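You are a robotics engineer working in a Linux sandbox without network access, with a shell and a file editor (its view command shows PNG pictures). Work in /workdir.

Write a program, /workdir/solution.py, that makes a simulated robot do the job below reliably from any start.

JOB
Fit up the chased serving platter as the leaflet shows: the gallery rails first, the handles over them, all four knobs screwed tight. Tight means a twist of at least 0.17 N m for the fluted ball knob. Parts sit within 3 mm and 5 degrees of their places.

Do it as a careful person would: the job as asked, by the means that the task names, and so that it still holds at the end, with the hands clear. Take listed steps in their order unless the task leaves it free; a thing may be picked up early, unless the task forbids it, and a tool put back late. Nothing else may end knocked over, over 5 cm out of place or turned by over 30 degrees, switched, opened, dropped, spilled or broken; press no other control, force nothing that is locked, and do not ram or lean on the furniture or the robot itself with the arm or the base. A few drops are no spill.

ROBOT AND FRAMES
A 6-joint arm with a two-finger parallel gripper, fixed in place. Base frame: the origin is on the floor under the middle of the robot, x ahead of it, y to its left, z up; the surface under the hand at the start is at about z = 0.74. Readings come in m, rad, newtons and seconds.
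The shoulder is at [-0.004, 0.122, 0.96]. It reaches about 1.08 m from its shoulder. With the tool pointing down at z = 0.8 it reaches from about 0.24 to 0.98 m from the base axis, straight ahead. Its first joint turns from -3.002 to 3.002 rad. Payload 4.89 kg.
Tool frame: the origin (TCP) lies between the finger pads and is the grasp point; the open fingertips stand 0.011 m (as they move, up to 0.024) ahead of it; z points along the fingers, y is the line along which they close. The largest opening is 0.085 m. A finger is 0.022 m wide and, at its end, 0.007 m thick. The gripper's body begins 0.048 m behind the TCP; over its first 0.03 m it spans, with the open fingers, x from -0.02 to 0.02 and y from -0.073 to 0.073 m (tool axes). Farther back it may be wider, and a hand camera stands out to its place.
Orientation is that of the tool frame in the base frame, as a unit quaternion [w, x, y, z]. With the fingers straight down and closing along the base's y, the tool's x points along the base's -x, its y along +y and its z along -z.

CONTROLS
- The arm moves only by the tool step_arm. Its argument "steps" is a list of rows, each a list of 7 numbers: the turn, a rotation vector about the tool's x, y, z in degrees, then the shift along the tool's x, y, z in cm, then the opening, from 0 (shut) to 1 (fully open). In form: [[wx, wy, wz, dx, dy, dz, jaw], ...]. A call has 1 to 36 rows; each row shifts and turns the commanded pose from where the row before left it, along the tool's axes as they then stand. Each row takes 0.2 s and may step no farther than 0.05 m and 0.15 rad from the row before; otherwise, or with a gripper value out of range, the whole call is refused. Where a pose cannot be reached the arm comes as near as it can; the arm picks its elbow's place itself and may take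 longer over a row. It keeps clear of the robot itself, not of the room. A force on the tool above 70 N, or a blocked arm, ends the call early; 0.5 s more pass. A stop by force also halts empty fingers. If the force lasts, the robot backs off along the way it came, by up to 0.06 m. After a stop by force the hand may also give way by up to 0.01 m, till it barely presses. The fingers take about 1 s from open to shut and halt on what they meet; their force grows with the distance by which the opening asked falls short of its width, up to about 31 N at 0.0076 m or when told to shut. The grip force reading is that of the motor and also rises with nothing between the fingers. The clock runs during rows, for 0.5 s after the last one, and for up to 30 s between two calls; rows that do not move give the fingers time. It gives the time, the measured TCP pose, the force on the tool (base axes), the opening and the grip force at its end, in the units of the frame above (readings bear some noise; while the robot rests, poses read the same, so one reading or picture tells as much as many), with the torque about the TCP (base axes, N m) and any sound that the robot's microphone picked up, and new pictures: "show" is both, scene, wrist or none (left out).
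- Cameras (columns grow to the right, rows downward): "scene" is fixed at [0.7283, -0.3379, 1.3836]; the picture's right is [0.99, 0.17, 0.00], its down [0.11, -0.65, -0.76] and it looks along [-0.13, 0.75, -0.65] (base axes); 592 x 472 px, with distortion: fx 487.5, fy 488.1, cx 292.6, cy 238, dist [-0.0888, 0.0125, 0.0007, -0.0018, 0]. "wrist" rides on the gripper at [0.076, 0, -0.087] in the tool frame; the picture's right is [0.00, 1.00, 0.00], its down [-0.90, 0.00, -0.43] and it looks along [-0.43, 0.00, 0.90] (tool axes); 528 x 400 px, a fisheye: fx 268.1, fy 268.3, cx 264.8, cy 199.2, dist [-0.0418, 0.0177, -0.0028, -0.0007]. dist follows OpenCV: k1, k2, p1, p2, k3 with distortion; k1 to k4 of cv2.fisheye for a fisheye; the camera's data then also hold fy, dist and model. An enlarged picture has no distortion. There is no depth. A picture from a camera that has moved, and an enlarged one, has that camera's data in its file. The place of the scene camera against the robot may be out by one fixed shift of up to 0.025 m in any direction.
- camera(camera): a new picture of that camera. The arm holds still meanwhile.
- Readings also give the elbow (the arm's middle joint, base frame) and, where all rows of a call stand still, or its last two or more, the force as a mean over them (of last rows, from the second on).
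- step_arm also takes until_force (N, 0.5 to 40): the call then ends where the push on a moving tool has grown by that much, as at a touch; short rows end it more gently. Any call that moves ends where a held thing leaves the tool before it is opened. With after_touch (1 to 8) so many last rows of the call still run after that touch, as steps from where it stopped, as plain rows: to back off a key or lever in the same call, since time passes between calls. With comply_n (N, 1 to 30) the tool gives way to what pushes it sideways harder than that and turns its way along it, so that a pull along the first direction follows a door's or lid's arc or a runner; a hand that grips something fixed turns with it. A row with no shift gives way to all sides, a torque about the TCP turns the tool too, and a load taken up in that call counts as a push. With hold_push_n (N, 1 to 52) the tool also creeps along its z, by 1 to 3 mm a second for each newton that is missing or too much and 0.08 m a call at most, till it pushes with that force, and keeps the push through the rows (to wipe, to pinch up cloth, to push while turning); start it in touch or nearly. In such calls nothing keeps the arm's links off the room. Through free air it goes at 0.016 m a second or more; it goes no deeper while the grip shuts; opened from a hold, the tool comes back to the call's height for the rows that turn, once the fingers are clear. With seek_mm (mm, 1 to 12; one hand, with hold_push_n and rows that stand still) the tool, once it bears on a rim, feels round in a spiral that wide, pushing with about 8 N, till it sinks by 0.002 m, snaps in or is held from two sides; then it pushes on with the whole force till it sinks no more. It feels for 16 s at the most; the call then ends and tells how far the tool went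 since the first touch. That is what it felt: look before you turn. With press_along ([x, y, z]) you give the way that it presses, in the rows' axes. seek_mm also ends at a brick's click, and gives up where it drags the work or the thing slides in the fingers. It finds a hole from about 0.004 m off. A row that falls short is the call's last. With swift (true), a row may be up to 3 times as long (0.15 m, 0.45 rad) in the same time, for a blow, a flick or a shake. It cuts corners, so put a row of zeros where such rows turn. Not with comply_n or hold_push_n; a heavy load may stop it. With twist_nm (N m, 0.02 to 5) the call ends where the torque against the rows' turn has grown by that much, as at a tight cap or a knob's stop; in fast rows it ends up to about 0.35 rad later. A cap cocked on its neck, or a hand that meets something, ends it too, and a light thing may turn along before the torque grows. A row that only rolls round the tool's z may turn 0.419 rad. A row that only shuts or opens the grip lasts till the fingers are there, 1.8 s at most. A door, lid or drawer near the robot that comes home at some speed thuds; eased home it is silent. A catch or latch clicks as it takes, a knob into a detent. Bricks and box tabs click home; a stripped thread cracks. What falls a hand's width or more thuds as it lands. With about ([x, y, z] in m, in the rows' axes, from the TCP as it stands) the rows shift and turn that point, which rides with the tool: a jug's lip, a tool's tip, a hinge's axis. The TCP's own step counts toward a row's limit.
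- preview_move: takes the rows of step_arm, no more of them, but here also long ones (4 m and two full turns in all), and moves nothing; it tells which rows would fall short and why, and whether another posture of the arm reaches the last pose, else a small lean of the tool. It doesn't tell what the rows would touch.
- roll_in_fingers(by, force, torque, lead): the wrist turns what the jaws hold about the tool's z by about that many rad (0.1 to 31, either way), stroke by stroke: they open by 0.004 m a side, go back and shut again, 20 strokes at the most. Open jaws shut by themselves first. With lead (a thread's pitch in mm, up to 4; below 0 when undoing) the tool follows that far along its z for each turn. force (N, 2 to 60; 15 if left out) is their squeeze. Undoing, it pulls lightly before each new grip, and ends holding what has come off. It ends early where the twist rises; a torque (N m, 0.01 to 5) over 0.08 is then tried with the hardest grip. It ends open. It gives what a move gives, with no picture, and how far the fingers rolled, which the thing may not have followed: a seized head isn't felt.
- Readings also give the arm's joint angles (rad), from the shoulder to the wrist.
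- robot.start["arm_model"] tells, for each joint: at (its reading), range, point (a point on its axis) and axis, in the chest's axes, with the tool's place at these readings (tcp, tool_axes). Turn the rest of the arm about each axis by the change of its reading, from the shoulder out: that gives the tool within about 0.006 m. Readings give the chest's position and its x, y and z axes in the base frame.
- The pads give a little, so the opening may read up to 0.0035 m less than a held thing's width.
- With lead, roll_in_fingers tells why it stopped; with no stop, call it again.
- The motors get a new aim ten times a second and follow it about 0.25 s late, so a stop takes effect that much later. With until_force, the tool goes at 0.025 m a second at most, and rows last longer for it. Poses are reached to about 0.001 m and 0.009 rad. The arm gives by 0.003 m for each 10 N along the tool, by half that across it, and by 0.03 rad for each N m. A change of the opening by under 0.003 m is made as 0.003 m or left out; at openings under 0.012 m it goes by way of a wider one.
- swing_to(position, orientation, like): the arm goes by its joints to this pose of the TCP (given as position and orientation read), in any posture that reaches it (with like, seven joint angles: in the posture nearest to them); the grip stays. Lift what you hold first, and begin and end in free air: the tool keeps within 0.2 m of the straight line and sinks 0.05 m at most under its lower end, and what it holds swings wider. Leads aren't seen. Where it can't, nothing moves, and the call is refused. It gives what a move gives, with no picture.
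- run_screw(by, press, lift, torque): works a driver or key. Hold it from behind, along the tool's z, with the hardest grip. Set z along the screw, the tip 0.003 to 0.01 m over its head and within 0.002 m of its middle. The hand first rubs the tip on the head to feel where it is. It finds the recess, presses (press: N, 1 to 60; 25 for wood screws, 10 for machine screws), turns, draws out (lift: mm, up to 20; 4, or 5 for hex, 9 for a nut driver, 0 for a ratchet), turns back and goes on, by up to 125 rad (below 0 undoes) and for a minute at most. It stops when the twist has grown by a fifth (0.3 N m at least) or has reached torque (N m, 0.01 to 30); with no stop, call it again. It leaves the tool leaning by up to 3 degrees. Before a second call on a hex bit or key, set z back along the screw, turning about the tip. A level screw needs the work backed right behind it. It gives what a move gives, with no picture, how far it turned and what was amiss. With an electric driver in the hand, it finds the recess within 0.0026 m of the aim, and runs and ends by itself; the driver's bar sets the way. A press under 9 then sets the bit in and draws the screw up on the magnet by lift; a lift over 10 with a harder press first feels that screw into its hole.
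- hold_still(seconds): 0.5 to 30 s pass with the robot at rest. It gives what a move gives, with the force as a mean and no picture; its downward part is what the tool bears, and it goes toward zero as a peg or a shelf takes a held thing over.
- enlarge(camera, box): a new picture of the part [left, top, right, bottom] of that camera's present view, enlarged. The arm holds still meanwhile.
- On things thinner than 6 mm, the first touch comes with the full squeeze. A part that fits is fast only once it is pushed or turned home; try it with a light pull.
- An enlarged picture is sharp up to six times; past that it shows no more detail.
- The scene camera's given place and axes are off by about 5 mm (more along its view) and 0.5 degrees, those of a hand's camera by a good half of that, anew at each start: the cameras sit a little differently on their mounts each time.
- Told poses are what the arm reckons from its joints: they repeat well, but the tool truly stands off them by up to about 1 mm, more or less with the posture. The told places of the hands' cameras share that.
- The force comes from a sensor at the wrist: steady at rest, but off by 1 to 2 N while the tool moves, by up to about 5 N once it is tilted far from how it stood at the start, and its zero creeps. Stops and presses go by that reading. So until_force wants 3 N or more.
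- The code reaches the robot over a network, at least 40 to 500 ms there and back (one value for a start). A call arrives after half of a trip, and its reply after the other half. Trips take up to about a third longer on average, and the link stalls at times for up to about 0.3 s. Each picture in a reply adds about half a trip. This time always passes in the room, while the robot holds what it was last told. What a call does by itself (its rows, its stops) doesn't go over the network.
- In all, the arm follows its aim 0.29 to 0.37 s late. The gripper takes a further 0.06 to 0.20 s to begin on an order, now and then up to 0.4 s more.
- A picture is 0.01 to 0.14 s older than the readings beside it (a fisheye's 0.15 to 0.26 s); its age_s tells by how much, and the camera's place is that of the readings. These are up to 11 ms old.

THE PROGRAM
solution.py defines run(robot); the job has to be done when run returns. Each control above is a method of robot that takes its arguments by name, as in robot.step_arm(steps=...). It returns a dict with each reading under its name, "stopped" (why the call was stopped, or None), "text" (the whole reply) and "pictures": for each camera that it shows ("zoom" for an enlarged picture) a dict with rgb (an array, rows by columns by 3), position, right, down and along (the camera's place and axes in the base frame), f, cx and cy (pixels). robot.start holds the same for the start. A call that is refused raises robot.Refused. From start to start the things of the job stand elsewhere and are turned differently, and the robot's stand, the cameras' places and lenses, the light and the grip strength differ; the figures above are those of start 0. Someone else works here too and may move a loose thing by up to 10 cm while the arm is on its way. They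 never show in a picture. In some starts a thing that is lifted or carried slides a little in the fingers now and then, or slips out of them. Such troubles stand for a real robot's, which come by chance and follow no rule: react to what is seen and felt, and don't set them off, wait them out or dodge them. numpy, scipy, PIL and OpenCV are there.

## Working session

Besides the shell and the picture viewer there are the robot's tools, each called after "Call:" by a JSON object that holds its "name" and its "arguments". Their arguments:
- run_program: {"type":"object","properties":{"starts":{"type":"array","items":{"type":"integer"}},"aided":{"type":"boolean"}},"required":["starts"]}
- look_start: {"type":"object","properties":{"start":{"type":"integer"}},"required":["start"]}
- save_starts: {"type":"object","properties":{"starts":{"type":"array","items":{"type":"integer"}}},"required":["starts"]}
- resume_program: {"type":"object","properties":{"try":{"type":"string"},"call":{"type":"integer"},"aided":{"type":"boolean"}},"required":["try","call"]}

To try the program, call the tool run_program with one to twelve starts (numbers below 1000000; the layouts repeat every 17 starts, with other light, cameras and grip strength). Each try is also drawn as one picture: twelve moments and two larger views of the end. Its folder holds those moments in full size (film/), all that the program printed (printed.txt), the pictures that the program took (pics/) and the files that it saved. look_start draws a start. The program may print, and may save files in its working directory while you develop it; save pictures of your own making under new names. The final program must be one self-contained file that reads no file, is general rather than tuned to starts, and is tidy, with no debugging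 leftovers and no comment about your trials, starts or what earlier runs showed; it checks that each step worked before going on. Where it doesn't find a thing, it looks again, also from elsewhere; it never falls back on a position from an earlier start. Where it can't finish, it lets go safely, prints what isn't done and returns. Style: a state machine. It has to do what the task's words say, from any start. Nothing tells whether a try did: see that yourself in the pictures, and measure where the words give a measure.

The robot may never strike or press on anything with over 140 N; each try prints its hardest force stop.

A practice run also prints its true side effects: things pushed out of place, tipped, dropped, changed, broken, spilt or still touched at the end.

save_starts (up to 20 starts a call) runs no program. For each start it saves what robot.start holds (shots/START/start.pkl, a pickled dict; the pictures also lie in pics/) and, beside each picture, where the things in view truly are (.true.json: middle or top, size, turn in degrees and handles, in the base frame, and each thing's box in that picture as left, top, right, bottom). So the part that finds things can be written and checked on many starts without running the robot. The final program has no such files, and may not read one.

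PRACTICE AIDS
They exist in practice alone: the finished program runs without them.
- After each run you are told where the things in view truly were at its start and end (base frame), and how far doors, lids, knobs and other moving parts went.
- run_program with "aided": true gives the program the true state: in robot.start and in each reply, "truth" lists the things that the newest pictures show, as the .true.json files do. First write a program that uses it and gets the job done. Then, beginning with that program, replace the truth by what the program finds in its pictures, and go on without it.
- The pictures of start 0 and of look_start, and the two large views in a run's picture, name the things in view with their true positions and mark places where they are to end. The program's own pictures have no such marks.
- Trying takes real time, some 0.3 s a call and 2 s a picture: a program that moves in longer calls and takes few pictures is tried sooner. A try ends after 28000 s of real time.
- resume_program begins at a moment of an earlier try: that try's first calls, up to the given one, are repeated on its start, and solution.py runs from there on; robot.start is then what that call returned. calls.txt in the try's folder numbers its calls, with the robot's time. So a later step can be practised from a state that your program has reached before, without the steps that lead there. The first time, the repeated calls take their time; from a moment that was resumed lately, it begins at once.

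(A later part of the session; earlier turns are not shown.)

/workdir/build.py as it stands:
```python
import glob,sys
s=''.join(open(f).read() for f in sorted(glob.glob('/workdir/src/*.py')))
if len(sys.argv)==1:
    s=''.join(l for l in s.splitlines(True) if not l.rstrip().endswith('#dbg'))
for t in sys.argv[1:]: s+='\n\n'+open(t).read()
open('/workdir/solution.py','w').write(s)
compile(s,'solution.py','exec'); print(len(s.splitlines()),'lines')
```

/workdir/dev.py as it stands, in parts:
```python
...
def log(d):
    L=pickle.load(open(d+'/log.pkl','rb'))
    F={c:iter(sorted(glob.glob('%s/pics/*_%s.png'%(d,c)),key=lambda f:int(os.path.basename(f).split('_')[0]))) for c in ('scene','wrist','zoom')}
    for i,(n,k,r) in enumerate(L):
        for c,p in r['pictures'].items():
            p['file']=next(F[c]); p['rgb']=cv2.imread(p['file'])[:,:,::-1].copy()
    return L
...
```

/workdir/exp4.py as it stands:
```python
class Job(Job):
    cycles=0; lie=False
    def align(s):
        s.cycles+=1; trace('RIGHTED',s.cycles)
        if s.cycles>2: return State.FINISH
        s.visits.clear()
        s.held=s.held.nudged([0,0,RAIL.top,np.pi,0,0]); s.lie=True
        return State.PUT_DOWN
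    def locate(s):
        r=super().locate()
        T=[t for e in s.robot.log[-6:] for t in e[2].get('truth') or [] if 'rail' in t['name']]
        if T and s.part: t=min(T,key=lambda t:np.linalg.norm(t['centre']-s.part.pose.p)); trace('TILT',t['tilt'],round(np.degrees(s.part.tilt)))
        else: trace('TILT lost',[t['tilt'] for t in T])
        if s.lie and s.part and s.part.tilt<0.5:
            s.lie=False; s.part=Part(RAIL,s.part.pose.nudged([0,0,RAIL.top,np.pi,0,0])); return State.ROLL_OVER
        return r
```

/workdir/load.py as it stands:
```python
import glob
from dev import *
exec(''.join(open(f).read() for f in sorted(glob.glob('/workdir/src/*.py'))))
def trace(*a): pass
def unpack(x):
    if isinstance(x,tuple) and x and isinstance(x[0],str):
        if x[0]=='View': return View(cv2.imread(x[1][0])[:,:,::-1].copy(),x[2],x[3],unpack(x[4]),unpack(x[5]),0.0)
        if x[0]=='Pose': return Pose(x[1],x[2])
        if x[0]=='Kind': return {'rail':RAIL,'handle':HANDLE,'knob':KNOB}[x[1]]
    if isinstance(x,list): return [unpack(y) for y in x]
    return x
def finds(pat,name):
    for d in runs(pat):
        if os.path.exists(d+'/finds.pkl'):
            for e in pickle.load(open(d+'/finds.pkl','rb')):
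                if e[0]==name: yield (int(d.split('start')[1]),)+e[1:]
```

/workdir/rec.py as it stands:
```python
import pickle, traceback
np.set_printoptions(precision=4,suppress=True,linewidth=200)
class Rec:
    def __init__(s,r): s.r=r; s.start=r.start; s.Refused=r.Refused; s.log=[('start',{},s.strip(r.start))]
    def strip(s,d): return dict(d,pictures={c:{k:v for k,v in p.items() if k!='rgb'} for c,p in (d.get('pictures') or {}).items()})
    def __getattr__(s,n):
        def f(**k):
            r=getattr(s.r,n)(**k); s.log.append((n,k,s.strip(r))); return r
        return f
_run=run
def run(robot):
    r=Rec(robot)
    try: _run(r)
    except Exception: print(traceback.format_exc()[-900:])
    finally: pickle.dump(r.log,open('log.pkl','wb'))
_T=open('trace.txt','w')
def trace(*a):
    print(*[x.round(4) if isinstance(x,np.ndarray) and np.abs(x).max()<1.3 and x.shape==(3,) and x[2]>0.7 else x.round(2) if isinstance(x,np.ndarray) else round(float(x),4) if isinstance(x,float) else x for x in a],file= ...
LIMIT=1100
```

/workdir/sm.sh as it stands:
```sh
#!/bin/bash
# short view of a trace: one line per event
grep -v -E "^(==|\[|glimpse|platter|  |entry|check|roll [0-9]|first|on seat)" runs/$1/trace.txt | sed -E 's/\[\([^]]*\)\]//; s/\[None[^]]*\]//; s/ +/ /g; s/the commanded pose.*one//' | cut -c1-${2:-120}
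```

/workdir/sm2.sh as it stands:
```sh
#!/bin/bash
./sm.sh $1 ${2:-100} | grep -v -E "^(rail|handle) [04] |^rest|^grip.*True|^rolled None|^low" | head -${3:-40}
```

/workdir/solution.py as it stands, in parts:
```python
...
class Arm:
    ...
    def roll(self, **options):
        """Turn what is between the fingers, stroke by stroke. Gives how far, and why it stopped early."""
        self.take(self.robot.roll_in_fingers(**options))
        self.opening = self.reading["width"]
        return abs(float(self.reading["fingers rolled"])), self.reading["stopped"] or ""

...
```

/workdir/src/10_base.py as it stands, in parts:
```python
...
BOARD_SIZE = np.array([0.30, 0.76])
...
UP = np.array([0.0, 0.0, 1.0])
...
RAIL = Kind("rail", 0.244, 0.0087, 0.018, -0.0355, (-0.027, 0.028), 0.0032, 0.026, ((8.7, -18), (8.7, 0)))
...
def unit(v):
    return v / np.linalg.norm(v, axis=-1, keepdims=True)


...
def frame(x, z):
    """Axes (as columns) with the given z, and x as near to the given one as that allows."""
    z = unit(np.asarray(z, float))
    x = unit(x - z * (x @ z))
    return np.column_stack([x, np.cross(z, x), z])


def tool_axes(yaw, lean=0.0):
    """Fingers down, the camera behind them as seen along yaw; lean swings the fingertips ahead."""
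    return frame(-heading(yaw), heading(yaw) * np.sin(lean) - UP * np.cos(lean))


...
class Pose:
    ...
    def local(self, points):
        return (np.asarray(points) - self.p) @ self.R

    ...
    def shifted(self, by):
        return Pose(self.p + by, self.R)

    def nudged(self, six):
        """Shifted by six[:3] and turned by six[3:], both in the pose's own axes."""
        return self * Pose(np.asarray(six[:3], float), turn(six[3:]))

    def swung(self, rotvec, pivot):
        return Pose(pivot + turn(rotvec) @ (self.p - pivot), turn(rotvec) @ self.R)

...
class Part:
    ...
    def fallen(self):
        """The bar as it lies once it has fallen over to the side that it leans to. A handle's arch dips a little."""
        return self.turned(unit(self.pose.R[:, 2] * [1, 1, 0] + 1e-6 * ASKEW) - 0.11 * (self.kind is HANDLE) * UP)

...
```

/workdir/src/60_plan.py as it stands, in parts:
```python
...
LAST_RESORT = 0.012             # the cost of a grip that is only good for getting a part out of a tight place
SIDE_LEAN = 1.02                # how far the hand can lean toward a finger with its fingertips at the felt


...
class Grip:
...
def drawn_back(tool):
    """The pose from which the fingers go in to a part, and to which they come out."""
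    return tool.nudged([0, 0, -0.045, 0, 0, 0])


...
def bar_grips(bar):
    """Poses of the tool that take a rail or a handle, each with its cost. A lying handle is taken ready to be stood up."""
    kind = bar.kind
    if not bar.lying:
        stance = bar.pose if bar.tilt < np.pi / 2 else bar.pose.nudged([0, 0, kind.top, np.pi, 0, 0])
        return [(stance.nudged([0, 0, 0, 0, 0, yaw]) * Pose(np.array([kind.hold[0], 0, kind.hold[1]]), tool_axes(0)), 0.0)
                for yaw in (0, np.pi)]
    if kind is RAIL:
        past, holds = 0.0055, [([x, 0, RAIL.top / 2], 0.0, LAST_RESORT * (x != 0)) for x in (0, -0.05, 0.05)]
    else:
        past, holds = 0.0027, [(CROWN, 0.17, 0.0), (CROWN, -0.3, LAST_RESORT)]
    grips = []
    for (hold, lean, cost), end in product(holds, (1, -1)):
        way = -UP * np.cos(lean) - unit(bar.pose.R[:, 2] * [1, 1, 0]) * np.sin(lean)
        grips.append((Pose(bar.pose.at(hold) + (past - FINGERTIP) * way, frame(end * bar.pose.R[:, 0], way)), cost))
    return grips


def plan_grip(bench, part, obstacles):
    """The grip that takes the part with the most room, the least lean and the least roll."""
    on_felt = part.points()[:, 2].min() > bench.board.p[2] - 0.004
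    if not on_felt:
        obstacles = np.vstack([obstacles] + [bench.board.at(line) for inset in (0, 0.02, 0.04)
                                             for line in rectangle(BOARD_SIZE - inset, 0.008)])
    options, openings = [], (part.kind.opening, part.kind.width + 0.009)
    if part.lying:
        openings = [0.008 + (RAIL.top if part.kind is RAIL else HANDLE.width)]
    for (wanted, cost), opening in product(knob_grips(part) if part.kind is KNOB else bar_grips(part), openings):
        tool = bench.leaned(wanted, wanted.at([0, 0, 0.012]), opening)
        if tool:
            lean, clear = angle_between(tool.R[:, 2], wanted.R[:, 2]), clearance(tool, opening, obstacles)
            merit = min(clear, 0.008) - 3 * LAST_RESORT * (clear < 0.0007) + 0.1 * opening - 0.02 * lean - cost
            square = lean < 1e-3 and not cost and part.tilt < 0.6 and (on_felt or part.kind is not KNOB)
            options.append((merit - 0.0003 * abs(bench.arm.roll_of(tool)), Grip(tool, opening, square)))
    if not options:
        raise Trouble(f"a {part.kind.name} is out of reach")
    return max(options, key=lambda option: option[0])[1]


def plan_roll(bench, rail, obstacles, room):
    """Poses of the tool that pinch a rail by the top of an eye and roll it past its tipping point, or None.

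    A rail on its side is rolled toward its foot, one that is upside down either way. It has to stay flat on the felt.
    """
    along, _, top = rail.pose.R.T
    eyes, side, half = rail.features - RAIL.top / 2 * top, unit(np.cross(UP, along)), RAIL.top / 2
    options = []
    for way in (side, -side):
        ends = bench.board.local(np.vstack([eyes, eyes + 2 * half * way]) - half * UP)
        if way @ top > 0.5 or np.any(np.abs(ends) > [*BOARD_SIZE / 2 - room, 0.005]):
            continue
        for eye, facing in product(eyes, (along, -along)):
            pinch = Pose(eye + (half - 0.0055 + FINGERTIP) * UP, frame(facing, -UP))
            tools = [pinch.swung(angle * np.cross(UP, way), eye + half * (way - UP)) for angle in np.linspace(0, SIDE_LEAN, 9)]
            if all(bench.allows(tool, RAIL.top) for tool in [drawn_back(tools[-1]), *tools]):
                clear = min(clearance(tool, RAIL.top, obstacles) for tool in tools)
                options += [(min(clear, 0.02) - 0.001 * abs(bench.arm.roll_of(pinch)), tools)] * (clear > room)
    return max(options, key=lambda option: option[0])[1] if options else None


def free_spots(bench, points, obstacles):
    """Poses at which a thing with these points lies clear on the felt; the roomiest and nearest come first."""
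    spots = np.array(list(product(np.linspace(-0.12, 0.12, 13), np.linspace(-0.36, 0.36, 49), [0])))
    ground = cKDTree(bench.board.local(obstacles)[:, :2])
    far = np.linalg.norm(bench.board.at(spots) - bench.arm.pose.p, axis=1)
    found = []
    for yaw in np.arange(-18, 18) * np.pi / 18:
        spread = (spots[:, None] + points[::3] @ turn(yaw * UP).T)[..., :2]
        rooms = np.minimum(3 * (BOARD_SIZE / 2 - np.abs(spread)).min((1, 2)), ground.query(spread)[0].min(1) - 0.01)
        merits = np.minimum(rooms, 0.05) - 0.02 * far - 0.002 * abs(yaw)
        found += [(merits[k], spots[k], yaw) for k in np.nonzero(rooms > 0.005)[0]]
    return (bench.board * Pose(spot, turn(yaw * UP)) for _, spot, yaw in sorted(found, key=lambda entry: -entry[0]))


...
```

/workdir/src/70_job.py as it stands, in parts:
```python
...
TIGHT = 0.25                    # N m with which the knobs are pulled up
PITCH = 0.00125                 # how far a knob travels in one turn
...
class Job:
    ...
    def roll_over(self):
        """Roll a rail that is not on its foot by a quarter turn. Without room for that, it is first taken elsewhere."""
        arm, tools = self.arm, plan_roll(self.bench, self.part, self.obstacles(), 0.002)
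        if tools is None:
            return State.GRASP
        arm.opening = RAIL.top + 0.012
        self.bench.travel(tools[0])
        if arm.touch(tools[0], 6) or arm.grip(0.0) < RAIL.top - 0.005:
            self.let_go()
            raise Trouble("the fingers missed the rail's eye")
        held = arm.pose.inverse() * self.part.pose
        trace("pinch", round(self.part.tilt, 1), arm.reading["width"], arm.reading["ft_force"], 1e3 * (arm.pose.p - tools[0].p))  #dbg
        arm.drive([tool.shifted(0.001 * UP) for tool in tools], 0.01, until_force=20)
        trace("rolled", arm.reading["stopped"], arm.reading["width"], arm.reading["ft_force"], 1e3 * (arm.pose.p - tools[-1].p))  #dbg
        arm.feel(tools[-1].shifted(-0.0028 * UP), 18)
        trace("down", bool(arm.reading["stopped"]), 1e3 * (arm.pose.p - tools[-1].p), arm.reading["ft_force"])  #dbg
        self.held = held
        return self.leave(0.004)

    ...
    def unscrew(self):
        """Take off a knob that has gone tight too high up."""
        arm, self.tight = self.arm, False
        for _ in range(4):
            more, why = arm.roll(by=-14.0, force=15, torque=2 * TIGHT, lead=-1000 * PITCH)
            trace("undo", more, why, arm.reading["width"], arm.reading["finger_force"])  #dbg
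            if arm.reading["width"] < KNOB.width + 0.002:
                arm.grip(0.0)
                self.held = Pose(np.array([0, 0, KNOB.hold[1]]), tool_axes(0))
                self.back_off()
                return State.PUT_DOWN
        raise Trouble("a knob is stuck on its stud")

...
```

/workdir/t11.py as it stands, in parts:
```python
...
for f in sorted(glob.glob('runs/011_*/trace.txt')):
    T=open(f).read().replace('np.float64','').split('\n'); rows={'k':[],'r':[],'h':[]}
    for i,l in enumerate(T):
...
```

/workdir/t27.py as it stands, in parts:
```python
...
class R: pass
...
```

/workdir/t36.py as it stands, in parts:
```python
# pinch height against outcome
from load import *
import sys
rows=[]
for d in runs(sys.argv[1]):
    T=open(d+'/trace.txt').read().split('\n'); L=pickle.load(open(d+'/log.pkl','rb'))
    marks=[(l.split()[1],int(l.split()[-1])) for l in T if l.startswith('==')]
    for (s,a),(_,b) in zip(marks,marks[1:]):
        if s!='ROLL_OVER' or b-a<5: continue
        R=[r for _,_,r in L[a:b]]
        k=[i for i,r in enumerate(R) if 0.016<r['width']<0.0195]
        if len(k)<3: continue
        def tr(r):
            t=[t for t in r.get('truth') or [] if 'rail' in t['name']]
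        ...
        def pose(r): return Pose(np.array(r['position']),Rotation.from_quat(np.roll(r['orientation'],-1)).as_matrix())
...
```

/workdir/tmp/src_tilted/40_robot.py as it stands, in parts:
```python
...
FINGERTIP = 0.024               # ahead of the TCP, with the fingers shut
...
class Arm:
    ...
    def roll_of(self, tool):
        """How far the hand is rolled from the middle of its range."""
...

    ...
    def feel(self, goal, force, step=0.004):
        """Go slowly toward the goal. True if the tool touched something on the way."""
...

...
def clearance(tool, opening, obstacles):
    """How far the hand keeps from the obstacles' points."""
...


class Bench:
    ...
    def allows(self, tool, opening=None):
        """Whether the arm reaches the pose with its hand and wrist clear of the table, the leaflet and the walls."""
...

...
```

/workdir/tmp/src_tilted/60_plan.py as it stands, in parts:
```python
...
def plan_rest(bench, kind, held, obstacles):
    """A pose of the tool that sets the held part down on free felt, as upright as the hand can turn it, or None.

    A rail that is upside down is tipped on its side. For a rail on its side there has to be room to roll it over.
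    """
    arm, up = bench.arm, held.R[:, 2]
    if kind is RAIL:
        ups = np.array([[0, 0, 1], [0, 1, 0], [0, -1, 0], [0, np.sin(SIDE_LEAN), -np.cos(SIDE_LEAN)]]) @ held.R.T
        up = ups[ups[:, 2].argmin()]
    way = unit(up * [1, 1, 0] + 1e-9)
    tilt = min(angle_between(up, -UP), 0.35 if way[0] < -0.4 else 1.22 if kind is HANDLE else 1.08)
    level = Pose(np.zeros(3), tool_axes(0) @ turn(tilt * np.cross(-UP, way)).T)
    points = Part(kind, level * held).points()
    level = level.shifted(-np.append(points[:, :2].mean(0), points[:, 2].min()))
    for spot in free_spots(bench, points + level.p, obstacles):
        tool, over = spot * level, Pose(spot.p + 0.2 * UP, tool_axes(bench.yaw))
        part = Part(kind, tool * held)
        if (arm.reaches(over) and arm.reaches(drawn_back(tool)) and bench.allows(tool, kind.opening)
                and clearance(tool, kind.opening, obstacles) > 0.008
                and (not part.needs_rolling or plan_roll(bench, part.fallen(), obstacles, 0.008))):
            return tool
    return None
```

```bash
cd /workdir && python3 - <<'E'
p='src/60_plan.py'; s=open(p).read()
a=s.index('def plan_roll('); b=s.index('def free_spots(')
s=s[:a]+'''def plan_roll(bench, rail, obstacles, room):
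    """Poses of the tool that pinch a rail by the top of an eye and roll it past its tipping point, or None.

    A rail on its side is rolled toward its foot, one that is upside down either way. It has to stay flat on the felt.
    The pinch is shallow, since the lower finger would otherwise meet the felt and lift the rail.
    """
    top, half = rail.pose.R[:, 2], RAIL.top / 2
    feet = rail.features - half * (top + UP)
    heights = feet[:, 2] - bench.board.p[2]
    feet -= np.outer(heights, UP)
    along, options = unit(feet[1] - feet[0]), []
    for way in (np.cross(UP, along), np.cross(along, UP)):
        rolled = feet + RAIL.top * way
        inside = (BOARD_SIZE / 2 - np.abs(bench.board.local(np.vstack([feet, rolled]))[:, :2])).min()
        beside = clearance(Pose(rolled.mean(0) + RAIL.hold[1] * UP, frame(along, -UP)), RAIL.width + 0.009, obstacles)
        if way @ top > 0.5 or np.abs(heights).max() > 0.005 or min(inside, beside) < room:
            continue
        for foot, facing in product(feet, (along, -along)):
            pinch = Pose(foot + (RAIL.top - 0.0032 + FINGERTIP) * UP, frame(facing, -UP))
            tools = [pinch.swung(angle * np.cross(UP, way), foot + half * way) for angle in np.linspace(0, 1.02, 9)]
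            if all(bench.allows(tool, RAIL.top) for tool in [drawn_back(tools[-1]), *tools]):
                clear = min(clearance(tool, RAIL.top, obstacles) for tool in tools)
                options += [(min(clear, 0.02) - 0.001 * abs(bench.arm.roll_of(pinch)), tools)] * (clear > room)
    return max(options, key=lambda option: option[0])[1] if options else None


'''+s[b:]
s=s.replace('''SIDE_LEAN = 1.02                # how far the hand can lean toward a finger with its fingertips at the felt
''','')
s=s.replace('''        return [(stance.nudged([0, 0, 0, 0, 0, yaw]) * Pose(np.array([kind.hold[0], 0, kind.hold[1]]), tool_axes(0)), 0.0)
                for yaw in (0, np.pi)]
''','''        holds = [(kind.hold[0], 0.0)] + [(x, LAST_RESORT + 0.02 * abs(x)) for x in (-0.1, -0.06, 0.06, 0.1) if kind is RAIL]
        return [(stance.nudged([0, 0, 0, 0, 0, yaw]) * Pose(np.array([x, 0, kind.hold[1]]), tool_axes(0)), cost)
                for x, cost in holds for yaw in (0, np.pi)]
''')
s=s.replace('''            merit = min(clear, 0.008) - 3 * LAST_RESORT * (clear < 0.0007) + 0.1 * opening - 0.02 * lean - cost
''','''            room = min(clear, 0.008) + 0.1 * opening if clear > 0.0007 else -3 * LAST_RESORT - 0.1 * opening
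''').replace("options.append((merit - 0.0003 * abs(bench.arm.roll_of(tool)), Grip(tool, opening, square)))",
"options.append((room - cost - 0.02 * lean - 0.0003 * abs(bench.arm.roll_of(tool)), Grip(tool, opening, square)))")
open(p,'w').write(s)
p='src/70_job.py'; s=open(p).read()
s=s.replace("arm.feel(tools[-1].shifted(-0.0028 * UP), 18)","arm.feel(tools[-1].shifted(-0.0015 * UP), 10)")
open(p,'w').write(s)
s=open('t27.py').read().replace(".fallen()\n","\n"); open('t27.py','w').write(s)
E
python3 t27.py; python3 t29.py | tail -20; python3 build.py exp4.py rec.py
```

```text
0 8 ['roll clr  25 1s', 'roll clr  30 0s', 'roll clr  31 0s', 'roll clr  37 0s']
1 8 ['roll clr  17 1s', 'roll clr  17 1s', 'roll clr  38 1s', 'roll clr  71 1s']
2 8 ['roll clr  32 1s', 'roll clr  35 1s', 'roll clr  46 1s', 'roll clr  49 1s']
3 8 ['roll clr  12 1s', 'roll clr  13 0s', 'roll clr  38 1s', 'roll clr  48 1s']
4 8 ['roll clr  27 1s', 'roll clr  13 0s', 'none', 'roll clr  20 1s']
5 8 ['none', 'roll clr  10 1s', 'roll clr  19 1s', 'roll clr  21 1s']
6 8 ['roll clr  28 1s', 'roll clr  27 1s', 'roll clr  40 0s', 'roll clr  59 1s']
7 8 ['roll clr  35 1s', 'roll clr  42 1s', 'roll clr  28 1s', 'roll clr  25 1s']
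8 8 ['roll clr  32 0s', 'roll clr  32 0s', 'roll clr  41 1s', 'roll clr  35 1s']
9 8 ['roll clr  17 0s', 'roll clr  18 0s', 'none', 'roll clr  13 1s']
10 8 ['roll clr  27 0s', 'roll clr  27 0s', 'roll clr  27 0s', 'roll clr  40 0s']
11 8 ['none', 'none', 'roll clr  14 1s', 'roll clr  16 1s']
12 8 ['roll clr  25 2s', 'roll clr  42 1s', 'roll clr  34 1s', 'roll clr  38 2s']
13 8 ['roll clr   8 3s', 'roll clr  38 3s', 'roll clr  74 1s', 'roll clr  65 1s']
14 8 ['roll clr  35 1s', 'roll clr  52 1s', 'roll clr  47 1s', 'roll clr  42 1s']
15 8 ['roll clr  43 1s', 'roll clr  56 1s', 'roll clr  30 1s', 'roll clr  32 1s']
16 8 ['roll clr  27 1s', 'roll clr  34 1s', 'roll clr   9 1s', 'roll clr  13 1s']
0 r1 h63 r72 h60 k!3/86 k103 k24 k24 1.5s
1 r13 h79 r53 h185 k188 k84 k85 k50 1.3s
2 r25 h95 r15 h53 k160 k!3/158 k!9/24 k24 1.8s
3 r13 h63 r65 h42 k!3/50 k69 k21 k26 1.5s
4 r17 h41 r35 h111 k36 k29 k32 k19 1.3s
5 r13 h64 r7 h93 k102 k74 k40 k40 1.3s
6 r50 h61 r46 h102 k131 k125 k127 k37 1.2s
7 r13 h80 r24 h91 k181 k97 k71 k71 1.4s
8 r13 h78 r31 h112 k28 k28 k71 k126 1.2s
9 r27 h42 r18 h71 k32 k32 k72 k44 1.4s
10 r75 h79 r10 h63 k218 k40 k40 k40 1.2s
11 r21 h95 r7 h66 k36 k165 k72 k!2/15 1.5s
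12 r10 h87 r91 h90 k91 k41 k47 k!3/21 1.8s
13 r13 h73 r84 h84 k167 k114 k!7/85 k!0/91 1.9s
14 r43 h100 r12 h103 k171 k28 k10 k!3/160 1.6s
15 r27 h85 r58 h117 k93 k70 k104 k!3/192 1.4s
16 r49 h91 r33 h83 k161 k138 k114 k126 1.5s
[-0.005   0.      0.0135] [-0.3149  0.2323  0.9202] 0.04 0.005239800646551201
[0.     0.0429 0.0239] [-0.0442  0.1633 -0.9856] 0.0205 0.0
1671 lines
```

```bash
cd /workdir && sed -i 's/RAIL.top - 0.0032 + FINGERTIP/RAIL.top - 0.004 + FINGERTIP/' src/60_plan.py && sed -i 's/^LIMIT=.*/LIMIT=700/' rec.py && python3 build.py exp4.py rec.py
```

```text
1671 lines
```

Call:
{"name": "run_program", "arguments": {"starts": [197,214,248,172,184], "aided": true}}

```text
start 197: the program ran to its end; ended at 699 s after 381 calls; force stops 0; side effects: none; picture: runs/020_start197/film.png
truly, at the start (base frame, m): chased serving platter middle [0.646, 0.389, 0.77], turned 50.0 degrees; pierced gallery rail middle [0.384, 0.286, 0.749], turned -39.0 degrees; arched scroll handle middle [0.356, 0.564, 0.775], turned -43.0 degrees; pierced gallery rail middle [0.703, 0.265, 0.759], turned 47.0 degrees; arched scroll handle middle [0.735, 0.208, 0.775], turned -43.0 degrees; fluted ball knob middle [0.232, 0.602, 0.762], turned -34.0 degrees; fluted ball knob middle [0.514, 0.51, 0.762], turned -85.0 degrees; fluted ball knob middle [0.729, 0.047, 0.762], turned 88.0 degrees; fluted ball knob middle [0.669, 0.102, 0.762], turned 100.0 degrees; green felt board middle [0.545, 0.386, 0.745], turned -43.0 degrees
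truly, at the end (base frame, m): chased serving platter middle [0.647, 0.39, 0.77], turned 50.0 degrees; pierced gallery rail middle [0.373, 0.531, 0.759], turned 45.0 degrees; arched scroll handle middle [0.356, 0.564, 0.775], turned -43.0 degrees; pierced gallery rail middle [0.52, 0.251, 0.759], turned 137.0 degrees; arched scroll handle middle [0.735, 0.208, 0.775], turned -43.0 degrees; fluted ball knob middle [0.232, 0.602, 0.762], turned -34.0 degrees; fluted ball knob middle [0.514, 0.51, 0.762], turned -85.0 degrees; fluted ball knob middle [0.729, 0.048, 0.762], turned 88.0 degrees; fluted ball knob middle [0.669, 0.102, 0.762], turned 100.0 degrees; green felt board middle [0.545, 0.386, 0.745], turned -43.0 degrees
Not fitted: 2 x rail, 2 x handle, 4 x knob
Last trouble: the fingers missed the rail's eye

start 214: the program ran to its end; ended at 584 s after 360 calls; force stops 0; side effects: none; picture: runs/020_start214/film.png
truly, at the start (base frame, m): chased serving platter middle [0.646, 0.389, 0.77], turned 50.0 degrees; pierced gallery rail middle [0.384, 0.286, 0.749], turned -39.0 degrees; arched scroll handle middle [0.356, 0.564, 0.775], turned -43.0 degrees; pierced gallery rail middle [0.703, 0.265, 0.759], turned 47.0 degrees; arched scroll handle middle [0.735, 0.208, 0.775], turned -43.0 degrees; fluted ball knob middle [0.232, 0.602, 0.762], turned -34.0 degrees; fluted ball knob middle [0.514, 0.51, 0.762], turned -85.0 degrees; fluted ball knob middle [0.729, 0.047, 0.762], turned 88.0 degrees; fluted ball knob middle [0.669, 0.102, 0.762], turned 100.0 degrees; green felt board middle [0.545, 0.386, 0.745], turned -43.0 degrees
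truly, at the end (base frame, m): chased serving platter middle [0.647, 0.39, 0.77], turned 50.0 degrees; pierced gallery rail middle [0.41, 0.503, 0.759], turned 56.0 degrees; arched scroll handle middle [0.356, 0.564, 0.775], turned -43.0 degrees; pierced gallery rail middle [0.703, 0.265, 0.759], turned 47.0 degrees; arched scroll handle middle [0.735, 0.208, 0.775], turned -43.0 degrees; fluted ball knob middle [0.232, 0.602, 0.762], turned -34.0 degrees; fluted ball knob middle [0.514, 0.51, 0.762], turned -85.0 degrees; fluted ball knob middle [0.729, 0.047, 0.762], turned 88.0 degrees; fluted ball knob middle [0.669, 0.102, 0.762], turned 100.0 degrees; green felt board middle [0.545, 0.386, 0.745], turned -43.0 degrees
Not fitted: 2 x rail, 2 x handle, 4 x knob
Last trouble: a part slipped out of the fingers

start 248: the program ran to its end; ended at 720 s after 410 calls; force stops 0; side effects: none; picture: runs/020_start248/film.png
truly, at the start (base frame, m): chased serving platter middle [0.646, 0.389, 0.77], turned 50.0 degrees; pierced gallery rail middle [0.384, 0.286, 0.749], turned -39.0 degrees; arched scroll handle middle [0.356, 0.564, 0.775], turned -43.0 degrees; pierced gallery rail middle [0.703, 0.265, 0.759], turned 47.0 degrees; arched scroll handle middle [0.735, 0.208, 0.775], turned -43.0 degrees; fluted ball knob middle [0.232, 0.602, 0.762], turned -34.0 degrees; fluted ball knob middle [0.514, 0.51, 0.762], turned -85.0 degrees; fluted ball knob middle [0.729, 0.047, 0.762], turned 88.0 degrees; fluted ball knob middle [0.669, 0.102, 0.762], turned 100.0 degrees
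truly, at the end (base frame, m): chased serving platter middle [0.647, 0.39, 0.77], turned 50.0 degrees; pierced gallery rail middle [0.417, 0.511, 0.759], turned 47.0 degrees; arched scroll handle middle [0.356, 0.564, 0.775], turned -43.0 degrees; pierced gallery rail middle [0.507, 0.257, 0.759], turned 136.0 degrees; arched scroll handle middle [0.735, 0.208, 0.775], turned -43.0 degrees; fluted ball knob middle [0.232, 0.602, 0.762], turned -34.0 degrees; fluted ball knob middle [0.514, 0.51, 0.762], turned -85.0 degrees; fluted ball knob middle [0.729, 0.047, 0.762], turned 88.0 degrees; fluted ball knob middle [0.669, 0.102, 0.762], turned 100.0 degrees; green felt board middle [0.545, 0.386, 0.745], turned -43.0 degrees
Not fitted: 2 x rail, 2 x handle, 4 x knob
Last trouble: a part slipped out of the fingers

start 172: the program ran to its end; ended at 601 s after 360 calls; force stops 0; side effects: none; picture: runs/020_start172/film.png
truly, at the start (base frame, m): chased serving platter middle [0.682, 0.321, 0.77], turned -147.0 degrees; pierced gallery rail middle [0.511, 0.399, 0.759], turned 47.0 degrees; arched scroll handle middle [0.399, 0.471, 0.775], turned -49.0 degrees; pierced gallery rail middle [0.575, 0.147, 0.759], turned -41.0 degrees; arched scroll handle middle [0.953, 0.014, 0.774], turned 47.0 degrees; fluted ball knob middle [0.304, 0.401, 0.762], turned -113.0 degrees; fluted ball knob middle [0.404, 0.645, 0.752], turned -130.0 degrees; fluted ball knob middle [1.006, 0.091, 0.762], turned 71.0 degrees; fluted ball knob middle [0.959, 0.104, 0.762], turned 54.0 degrees
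truly, at the end (base frame, m): chased serving platter middle [0.683, 0.322, 0.77], turned -147.0 degrees; pierced gallery rail middle [0.511, 0.399, 0.759], turned 47.0 degrees; arched scroll handle middle [0.399, 0.471, 0.775], turned -49.0 degrees; pierced gallery rail middle [0.785, 0.142, 0.759], turned 47.0 degrees; arched scroll handle middle [0.953, 0.013, 0.774], turned 47.0 degrees; fluted ball knob middle [0.304, 0.401, 0.762], turned -113.0 degrees; fluted ball knob middle [0.404, 0.645, 0.752], turned -130.0 degrees; fluted ball knob middle [1.006, 0.091, 0.762], turned 71.0 degrees; fluted ball knob middle [0.959, 0.104, 0.762], turned 54.0 degrees; green felt board middle [0.654, 0.266, 0.745], turned -43.0 degrees
Not fitted: 2 x rail, 2 x handle, 4 x knob
Last trouble: something was not found, or did not go on

start 184: the program ran to its end; ended at 723 s after 394 calls; force stops 0; side effects: none; picture: runs/020_start184/film.png
truly, at the start (base frame, m): chased serving platter middle [0.599, 0.513, 0.775], turned -134.0 degrees; pierced gallery rail middle [0.502, 0.657, 0.759], turned 45.0 degrees; arched scroll handle middle [0.325, 0.702, 0.775], turned 177.0 degrees; pierced gallery rail middle [0.518, 0.33, 0.759], turned 125.0 degrees; arched scroll handle middle [0.873, 0.31, 0.775], turned -55.0 degrees; fluted ball knob middle [0.426, 0.805, 0.762], turned -157.0 degrees; fluted ball knob middle [0.378, 0.517, 0.762], turned -19.0 degrees; fluted ball knob middle [0.621, 0.357, 0.762], turned -178.0 degrees; fluted ball knob middle [0.827, 0.183, 0.752], turned 113.0 degrees
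truly, at the end (base frame, m): chased serving platter middle [0.599, 0.513, 0.775], turned -134.0 degrees; pierced gallery rail middle [0.445, 0.634, 0.759], turned 32.0 degrees; arched scroll handle middle [0.325, 0.703, 0.775], turned 177.0 degrees; pierced gallery rail middle [0.777, 0.308, 0.759], turned -147.0 degrees; arched scroll handle middle [0.873, 0.31, 0.775], turned -55.0 degrees; fluted ball knob middle [0.426, 0.805, 0.762], turned -157.0 degrees; fluted ball knob middle [0.378, 0.517, 0.762], turned -19.0 degrees; fluted ball knob middle [0.621, 0.357, 0.762], turned -178.0 degrees; fluted ball knob middle [0.827, 0.183, 0.752], turned 113.0 degrees; green felt board middle [0.574, 0.487, 0.745], turned -48.0 degrees
Not fitted: 2 x rail, 2 x handle, 4 x knob
Last trouble: the fingers missed the rail's eye
```

```bash
cd /workdir; python3 t36.py '020_*' | fold -w 200; echo; for r in 197 214 248 172 184; do echo "## $r: $(grep -E '^(TILT|TROUBLE|RIGHTED)' runs/020_start$r/trace.txt | sed -E 's/TILT //; s/TROUBLE (the fingers|a part) //; s/\[0.*//' | tr '\n' '|')"; done; grep -B6 "missed" runs/020_start197/trace.txt runs/020_start184/trace.txt | cut -c14-190
```

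```text
12.2 248 90 OK  1.1 -4.8 13 | 12.6 197 90 OK  1.1 3.7 12 | 12.9 184 0 OK  0.8 1.8 12 | 13.0 172 90 OK  0.7 -5.9 12 | 13.0 197 0 OK  0.8 7.7 12 | 13.0 214 180 OK  2.0 7.3 12 | 13.2 172 180 OK  0.6 -3.2
 12 | 13.2 248 90 OK  0.6 0.7 9 | 13.3 197 90 OK  1.0 6.6 12 | 13.3 197 180 OK  0.6 6.6 12 | 13.3 197 180 OK  0.8 4.9 12 | 13.3 214 90 OK  2.4 8.7 12 | 13.3 214 180 no  1.0 -0.9 13 | 13.4 214 180 OK  
1.9 7.2 12 | 13.4 248 180 OK  0.5 -3.6 12 | 13.5 172 0 OK  0.8 -0.6 12 | 13.5 248 0 OK  0.8 0.0 9 | 13.6 214 0 OK  0.4 -0.9 13 | 13.6 214 90 OK  0.8 -0.6 13 | 13.6 214 90 OK  2.4 8.3 12 | 13.7 214 90 
OK  0.2 -0.6 12 | 13.8 197 0 OK  0.8 7.2 12 | 13.8 197 90 OK  1.0 8.4 12 | 13.9 172 90 OK  0.9 -0.2 12 | 13.9 248 180 no  1.0 -0.2 9 | 14.1 172 0 OK  1.2 -2.3 12 | 14.1 172 180 OK  1.0 -0.4 12 | 14.1 
184 90 OK  1.3 2.5 12 | 14.2 184 90 OK  1.3 1.5 12 | 14.2 214 180 OK  -0.2 -0.7 12 | 14.3 184 180 OK  1.4 3.0 12 | 14.4 214 90 OK  -0.1 -0.4 12 | 14.5 172 90 OK  1.2 0.3 12 | 14.5 172 90 OK  1.4 -1.5 
12 | 14.6 184 0 OK  1.7 3.0 12 | 14.7 248 180 no  1.0 1.6 9 | 15.5 214 0 OK  0.5 -0.3 12 | 
## 197: 180 180|180 180|90 90|0 0|RIGHTED 1|0 0|90 90|missed the rail's eye |0 0|RIGHTED 2|0 0|90 90|90 90|180 180|180 180|90 90|90 90|0 0|RIGHTED 3|
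## 214: 180 179|180 180|180 180|90 90|0 0|RIGHTED 1|0 0|90 90|180 180|90 90|90 90|0 0|RIGHTED 2|0 0|90 90|180 180|90 90|90 90|0 0|RIGHTED 3|
## 248: 180 180|180 180|missed the rail's eye |0 0|RIGHTED 1|0 0|90 90|90 90|180 180|180 180|90 90|0 0|RIGHTED 2|0 0|slipped out of the fingers |180 180|180 180|90 90|0 0|
## 172: 0 0|RIGHTED 1|0 0|90 90|180 180|180 180|90 90|90 90|0 0|RIGHTED 2|0 0|90 90|90 90|180 180|180 180|90 90|90 90|0 0|RIGHTED 3|
## 184: 0 0|RIGHTED 1|0 0|90 90|90 90|180 180|slipped out of the fingers |180 180|180 180|90 90|90 90|0 0|RIGHTED 2|0 0|90 90|90 90|missed the rail's eye |0 0|
t197/trace.txt-== LOCATE 252.0 143
t197/trace.txt-rail 0 [None, None, None, None] [0.4242 0.5019 0.7526] [0. 0. 0.]
t197/trace.txt-rail 0 [None, None, None, None] [0.4242 0.5019 0.7526] [0. 0. 0.]
t197/trace.txt-lying rail 4 [0.68, 0.58, 0.7, 0.6] [0.4333 0.4939 0.7601] [-0.73  0.68 -0.  ] [ 2.59 -1.84 -1.5 ]
t197/trace.txt-TILT 90 90
t197/trace.txt-== ROLL_OVER 260.9 151
t197/trace.txt:TROUBLE the fingers missed the rail's eye [0.3427 0.4112 0.8169]

t184/trace.txt-== LOCATE 591.0 325
t184/trace.txt-rail 0 [None, None, None, None] [0.7275 0.3214 0.7534] [0. 0. 0.]
t184/trace.txt-rail 0 [None, None, None, None] [0.7275 0.3214 0.7534] [0. 0. 0.]
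t184/trace.txt-lying rail 3 [0.48, 0.7, 0.48, 0.66] [0.7222 0.3297 0.7604] [ 0.54 -0.84  0.  ] [-0.47  0.67 -2.02]
t184/trace.txt-TILT 90 90
t184/trace.txt-== ROLL_OVER 599.1 333
t184/trace.txt:TROUBLE the fingers missed the rail's eye [0.8297 0.3878 0.8176]
```

```bash
cd /workdir && python3 - <<'E'
from load import *
for r in (197,248,184):
    d='runs/020_start%d'%r
    T=open(d+'/trace.txt').read().split('\n'); L=pickle.load(open(d+'/log.pkl','rb'))
    i=[k for k,l in enumerate(T) if 'missed' in l][0]
    a=int(T[i-1].split()[-1]); b=int(T[i+1].split()[-1])
    print(T[i-3][:150])
    for n,k,x in L[a:b]:
        t=[t for t in x.get('truth') or [] if 'rail' in t['name']]
        print(r,n,len(k.get('steps',[])),k.get('until_force'),np.round(x['position'],4),x['width'],x['ft_force'],(x['stopped'] or '')[:40],[(np.round(q['centre'],3).tolist(),q['tilt'],q['yaw']) for q in t][:2])
E
```

```text
lying rail 4 [0.68, 0.58, 0.7, 0.6] [0.4333 0.4939 0.7601] [-0.73  0.68 -0.  ] [ 2.59 -1.84 -1.5 ]
197 step_arm 7 None [0.3427 0.4109 0.8693] 0.031 [-0.3, 0.0, 0.3]  [([0.427, 0.499, 0.759], 90, 47.0), ([0.703, 0.265, 0.759], 0, 47.0)]
197 step_arm 21 6 [0.3427 0.4112 0.7872] 0.031 [-0.2, 0.1, 0.6]  [([0.373, 0.531, 0.759], 90, 45.0), ([0.703, 0.265, 0.759], 0, 47.0)]
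197 step_arm 1 None [0.3427 0.4112 0.7867] 0.0 [-0.4, 0.1, 0.8]  [([0.373, 0.531, 0.759], 90, 45.0), ([0.703, 0.265, 0.759], 0, 47.0)]
197 step_arm 1 None [0.3427 0.4112 0.7867] 0.0119 [-0.5, -0.1, 0.7]  [([0.373, 0.531, 0.759], 90, 45.0), ([0.703, 0.265, 0.759], 0, 47.0)]
197 step_arm 5 None [0.3427 0.4112 0.8169] 0.0119 [-0.2, -0.4, -0.5]  [([0.373, 0.531, 0.759], 90, 45.0), ([0.703, 0.265, 0.759], 0, 47.0)]
rail 4 [(0.86, 0.47), (0.9, 0.75), (0.8, 0.18), (0.87, 0.58)] [0.4121 0.5084 0.7493] [-0.89  0.37  0.47]
248 step_arm 7 None [0.3272 0.4195 0.8701] 0.0304 [0.9, 0.0, -0.1]  [([0.413, 0.509, 0.759], 180, 47.0), ([0.703, 0.265, 0.759], 0, 47.0)]
248 step_arm 21 6 [0.3283 0.4199 0.7885] 0.0304 [0.8, -0.1, 0.6]  [([0.424, 0.467, 0.759], 180, 49.0), ([0.703, 0.265, 0.759], 0, 47.0)]
248 step_arm 1 None [0.3283 0.4199 0.7885] 0.0 [0.7, -0.1, 0.5]  [([0.424, 0.467, 0.759], 180, 49.0), ([0.703, 0.265, 0.759], 0, 47.0)]
248 step_arm 1 None [0.3283 0.4199 0.7885] 0.012 [0.8, -0.2, 0.3]  [([0.424, 0.467, 0.759], 180, 49.0), ([0.703, 0.265, 0.759], 0, 47.0)]
248 step_arm 5 None [0.3283 0.4201 0.8183] 0.012 [0.4, 0.1, -0.2]  [([0.424, 0.467, 0.759], 180, 49.0), ([0.703, 0.265, 0.759], 0, 47.0)]
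lying rail 3 [0.48, 0.7, 0.48, 0.66] [0.7222 0.3297 0.7604] [ 0.54 -0.84  0.  ] [-0.47  0.67 -2.02]
184 step_arm 7 None [0.8293 0.3878 0.8689] 0.0302 [-0.3, 0.3, -0.8]  [([0.502, 0.657, 0.759], 0, 45.0), ([0.727, 0.322, 0.759], 90, -148.0)]
184 step_arm 21 6 [0.8299 0.3878 0.787 ] 0.0302 [-0.2, -0.1, -0.5]  [([0.502, 0.657, 0.759], 0, 45.0), ([0.777, 0.308, 0.759], 90, -147.0)]
184 step_arm 1 None [0.8298 0.3878 0.787 ] 0.0 [-0.5, -0.1, -0.4]  [([0.502, 0.657, 0.759], 0, 45.0), ([0.777, 0.308, 0.759], 90, -147.0)]
184 step_arm 1 None [0.8299 0.3879 0.787 ] 0.0119 [-0.6, -0.1, -0.5]  [([0.502, 0.657, 0.759], 0, 45.0), ([0.777, 0.308, 0.759], 90, -147.0)]
184 step_arm 5 None [0.8297 0.3878 0.8176] 0.0119 [-0.8, 0.9, -1.9]  [([0.502, 0.657, 0.759], 0, 45.0), ([0.777, 0.308, 0.759], 90, -147.0)]
```

```bash
cd /workdir && grep -A4 "dropped knob" runs/018_start157/trace.txt | sed 's/np.float64//g' | cut -c1-700; for r in 166 160 159; do echo "##### $r"; ./sm2.sh 018_start$r 110 60 | grep -v -E "^(pinch|down|lying|rail)" | head -22; done
```

```text
dropped knob [0.6724 0.3297 0.8695]
[('r', 0.7, [0.517, 0.561]), ('r', 0.6, [0.898, 0.357]), ('h', 0.7, [0.86, 0.16]), ('k', 0.83, [0.477, 0.68]), ('k', 0.8, [0.651, 0.245]), ('k', 0.77, [0.39, 0.689]), ('k', 0.56, [0.659, 0.402]), ('h', 0.61, [0.556, 0.523])]
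== CHOOSE 757.1 422
== LOCATE 757.1 422
knob 0.63 [0.4765 0.6805 0.7621] [-0.0015  0.0511  0.9987] [-0.14  0.01  2.15]
##### 166
dropped rail [0.354 0.4399 0.8728]
RIGHTED rail
dropped handle [0.5879 0.126 0.8938]
RIGHTED handle
TROUBLE a part slipped out of the fingers [0.2942 0.5335 0.8947]
knob 0.59 [0.2778 0.6393 0.7621] [0.0266 0.2871 0.9575] [-2.13 0.2 2.1 ]
dropped knob [0.3598 0.5629 0.8691]
knob 0.55 [0.3437 0.6354 0.7634] [-0.9 -0.43 0.12] [ 0.92 -0.24 3.39]
grip 0.0248 22.8 [-0.2, 1.1, 1.2] [-11.58 -1.03 16.9 ] False 11
knob 0.6 [0.318 0.6723 0.762 ] [0.033 0.0314 0.999 ] [ 1.01 -1.3 -1.8 ]
RIGHTED knob
##### 160
dropped rail [0.43 0.5027 0.8735]
RIGHTED rail
dropped handle [0.4173 0.5294 0.8952]
RIGHTED handle
knob 0.67 [0.2507 0.5256 0.762 ] [0.011 0.055 0.9984] [-0.92 0.43 1.99]
dropped knob [0.3069 0.5357 0.8698]
knob 0.65 [0.2985 0.5449 0.7613] [0.0495 0.0622 0.9968] [0.24 0.43 1.32]
RIGHTED knob
##### 159
dropped rail [0.4625 0.3533 0.8734]
grip 0.0179 20.1 [-0.3, -0.4, 0.0] [-0.63 8.59 18.11] False 0
grip 0.0179 19.9 [1.6, 0.0, 0.7] [-0.19 9.33 17.36] False 0
RIGHTED rail
dropped handle [0.7069 0.1694 0.8958]
RIGHTED handle
knob 0.68 [0.7476 0.2491 0.7623] [0.0824 0.019 0.9964] [0. 0.33 2.33]
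dropped knob [0.6974 0.3905 0.8692]
knob 0.71 [0.7216 0.4976 0.7528] [-0.43 -0.3 -0.85] [-0.04 0.98 -7.2 ]
grip 0.0243 19.9 [0.7, -0.1, 0.9] [-2.7 -1.7 5.62] False 11
knob 0.6 [0.7661 0.0502 0.7632] [-0.19 -0.98 0.08] [-0.7 -2.06 -8.91]
grip 0.025 20.3 [1.5, -1.0, 1.6] [-10.71 -0.4 16.3 ] False 11
knob 0.63 [0.7652 0.0296 0.7619] [ 0.0198 -0.0183 0.9996] [ 0.42 1.33 -4.23]
RIGHTED knob
```

```bash
cd /workdir && cat src/35_knob.py; python3 build.py && (python3 -m pyflakes solution.py 2>&1 | head); grep -n -E "trace|LIMIT\b|dbg|truth" solution.py; awk 'length>130' solution.py | wc -l; python3 - <<'E'
import ast,re
s=open('/workdir/solution.py').read(); t=ast.parse(s)
names=[n.name for n in ast.walk(t) if isinstance(n,(ast.FunctionDef,ast.ClassDef))]+[x.id for n in t.body if isinstance(n,ast.Assign) for x in n.targets if isinstance(x,ast.Name)]
print([n for n in names if len(re.findall(r'\b'+n+r'\b',s))<2])
# locals that are set and never read
for f in ast.walk(t):
    if isinstance(f,ast.FunctionDef):
        st={n.id for n in ast.walk(f) if isinstance(n,ast.Name) and isinstance(n.ctx,ast.Store)}
        ld={n.id for n in ast.walk(f) if isinstance(n,ast.Name) and isinstance(n.ctx,ast.Load)}
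        u=(st|{a.arg for a in f.args.args})-ld-{'_','self'}
        if u: print(f.name,u)
E
```

```text
def outline(profile, feature, axis, eye, count=72):
    """The outline, as seen from eye, of a round thing: a knob, the end of a bar or a handle's crown."""
    sides = frame(np.cross(feature - eye, ASKEW), feature - eye)
    ways = circle(Pose(np.zeros(3), sides), 1.0, 96)
    along = ways @ axis
    across = ways - along[:, None] * axis
    radii, heights = np.divide(profile, 1000).T
    ring = np.argmax(np.outer(along, heights) + np.outer(np.linalg.norm(across, axis=1), radii), axis=1)
    corners = heights[ring, None] * axis + radii[ring, None] * unit(across + 1e-9)
    corners = np.vstack([corners, corners[:1]])
    run = np.append(0, np.cumsum(np.linalg.norm(np.diff(corners @ sides[:, :2], axis=0), axis=1)))
    stops = np.arange(count) * run[-1] / count
    return feature + np.column_stack([np.interp(stops, run, c) for c in corners.T])


def arch_lines(pose, eye):
    """The lines that the arch of a lying handle shows, as seen from eye."""
    legs = [pose.at(ARCH[:15]), pose.at(ARCH[-15:])]
    return [leg + side * unit(np.cross(np.gradient(leg, axis=0), leg - eye)) for leg in legs for side in (-0.0035, 0.0035)]


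def facing_patch(view, middle, half, step):
    return Patch(view, Pose(middle, frame(view.camera.R[:, 0], view.camera.p - middle)), half, step, VIVID, crisp=0.7)


def find_outline(view, profile, guess, axis, reach):
    """A round thing whose axis is known, by its outline in one view, or None."""
    patch = facing_patch(view, guess, reach + 0.02, 0.0002)
    score, point = patch.peaks(patch.match(outline(profile, guess, axis, view.camera.p), reach))[0]
    return Sighting(view, point, score) if score > 0.25 else None


def find_crown(view, pose, reach):
    """The crown of a handle that lies on its side at about this pose, or None."""
    crown, eye = pose.at(CROWN), view.camera.p
    patch = facing_patch(view, crown, reach + 0.045, 0.0004)
    scores = sum(maximum_filter(patch.match(line, reach), 5) for line in arch_lines(pose, eye)) / 8
    score, point = patch.peaks(scores + patch.match(outline(CROWN_PROFILE, crown, pose.R[:, 0], eye), reach) / 2)[0]
    return Sighting(view, point, score) if score > 0.35 else None


def meet(origins, rays, guess):
    """The point nearest to all rays; along a lone ray, the one nearest to guess."""
    across = [np.eye(3) - np.outer(ray, ray) for ray in rays]
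    return np.linalg.solve(sum(across) + 1e-5 * np.eye(3), sum(a @ o for a, o in zip(across, origins)) + 1e-5 * guess)


def rate_knob(patch, middle, axis, reach=0.0):
    """How well a knob fits just there, or for each shift up to reach. Where its foot shows, that counts too."""
    def rate(line):
        return patch.match(line, reach) if reach else patch.support(line).mean()

    score = rate(outline(KNOB.profile, middle, axis, patch.view.camera.p))
    if axis @ unit(middle - patch.view.camera.p) < 0.3:
        return score
    foot = Pose(middle - KNOB.top * axis, frame(ASKEW, axis))
    rings = sum(rate(circle(foot, radius)) for radius in FOOT_RINGS) / 2
    return score + 0.7 * ((maximum_filter(rings, int(0.003 / patch.step)) if reach else rings) - 0.3)


def find_knob(views, guess, reach):
    """A knob's middle, its axis (foot to top) and the match, from two or more views of it."""
    axes = [heading(yaw) * np.sin(tilt) + UP * np.cos(tilt) for tilt in np.linspace(0, np.pi, 11)
            for yaw in np.linspace(0, 2 * np.pi, 1 + int(18 * np.sin(tilt)), endpoint=False)]
    middle, origins = guess, [view.camera.p for view in views]
    for reach, step in ((reach, 0.0005), (0.0025, 0.00025)):
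        patches = [facing_patch(view, middle, reach + 0.017, step) for view in views]
        trials = [[patch.peaks(rate_knob(patch, middle, axis, reach))[0] for patch in patches] for axis in axes]
        ranks = [*np.argsort([-sum(score for score, _ in trial) for trial in trials])[:3], 0]
        places = [meet(origins, [unit(point - o) for (_, point), o in zip(trials[k], origins)], middle) for k in ranks]
        middle = places[0]
    patches = [facing_patch(view, middle, 0.019, 0.00016) for view in views]

    def refine(start):
        def pose(x):
            return start.nudged([*x[:3] * 0.0004, *x[3:] * 0.08, 0])

        def misfit(x):
            return -np.mean([rate_knob(patch, pose(x).p, pose(x).R[:, 2]) for patch in patches])

        best = minimize(misfit, np.zeros(5), method="Nelder-Mead",
                        options={"initial_simplex": np.vstack([np.zeros(5), np.eye(5)]), "xatol": 0.05, "maxfev": 250})
        return pose(best.x).p, pose(best.x).R[:, 2], -best.fun

    return max((refine(Pose(place, frame(ASKEW, axes[k]))) for k, place in zip(ranks, places)), key=lambda found: found[2])
1605 lines
python3.13: No module named pyflakes
676:ROLL_LIMIT = 2.85
723:        return STRETCH[0] < stretch < STRETCH[1] and abs(self.roll_of(tool)) < ROLL_LIMIT
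1
['__mul__', 'begin', 'inspect', 'choose', 'locate', 'roll_over', 'grasp', 'align', 'slip_on', 'start_thread', 'screw', 'unscrew', 'recover']
unscrew {'more', 'why'}
```

```bash
cd /workdir && python3 - <<'E'
p='src/70_job.py'; s=open(p).read()
s=s.replace('''            more, why = arm.roll(by=-14.0, force=15, torque=2 * TIGHT, lead=-1000 * PITCH)
            trace("undo", more, why, arm.reading["width"], arm.reading["finger_force"])  #dbg''','''            arm.roll(by=-14.0, force=15, torque=2 * TIGHT, lead=-1000 * PITCH)
            trace("undo", arm.reading["fingers rolled"], arm.reading["stopped"], arm.reading["width"], arm.reading["finger_force"])  #dbg''')
open(p,'w').write(s)
E
sed -i 's/^LIMIT=.*/LIMIT=3300/' rec.py && python3 build.py && awk 'length>130' solution.py; python3 build.py rec.py; rm -rf tmp/src_021; cp -r src tmp/src_021; df -h /workdir | tail -1; du -sh runs
```

```text
1605 lines
    return grips + [(tool.nudged([aside, 0, 0, 0, 0, 0]), cost + LAST_RESORT) for tool, cost in grips for aside in (-0.005, 0.005)]
1653 lines
/dev/vda        252G  7.3G   74G   9% /
5.8G	runs
```

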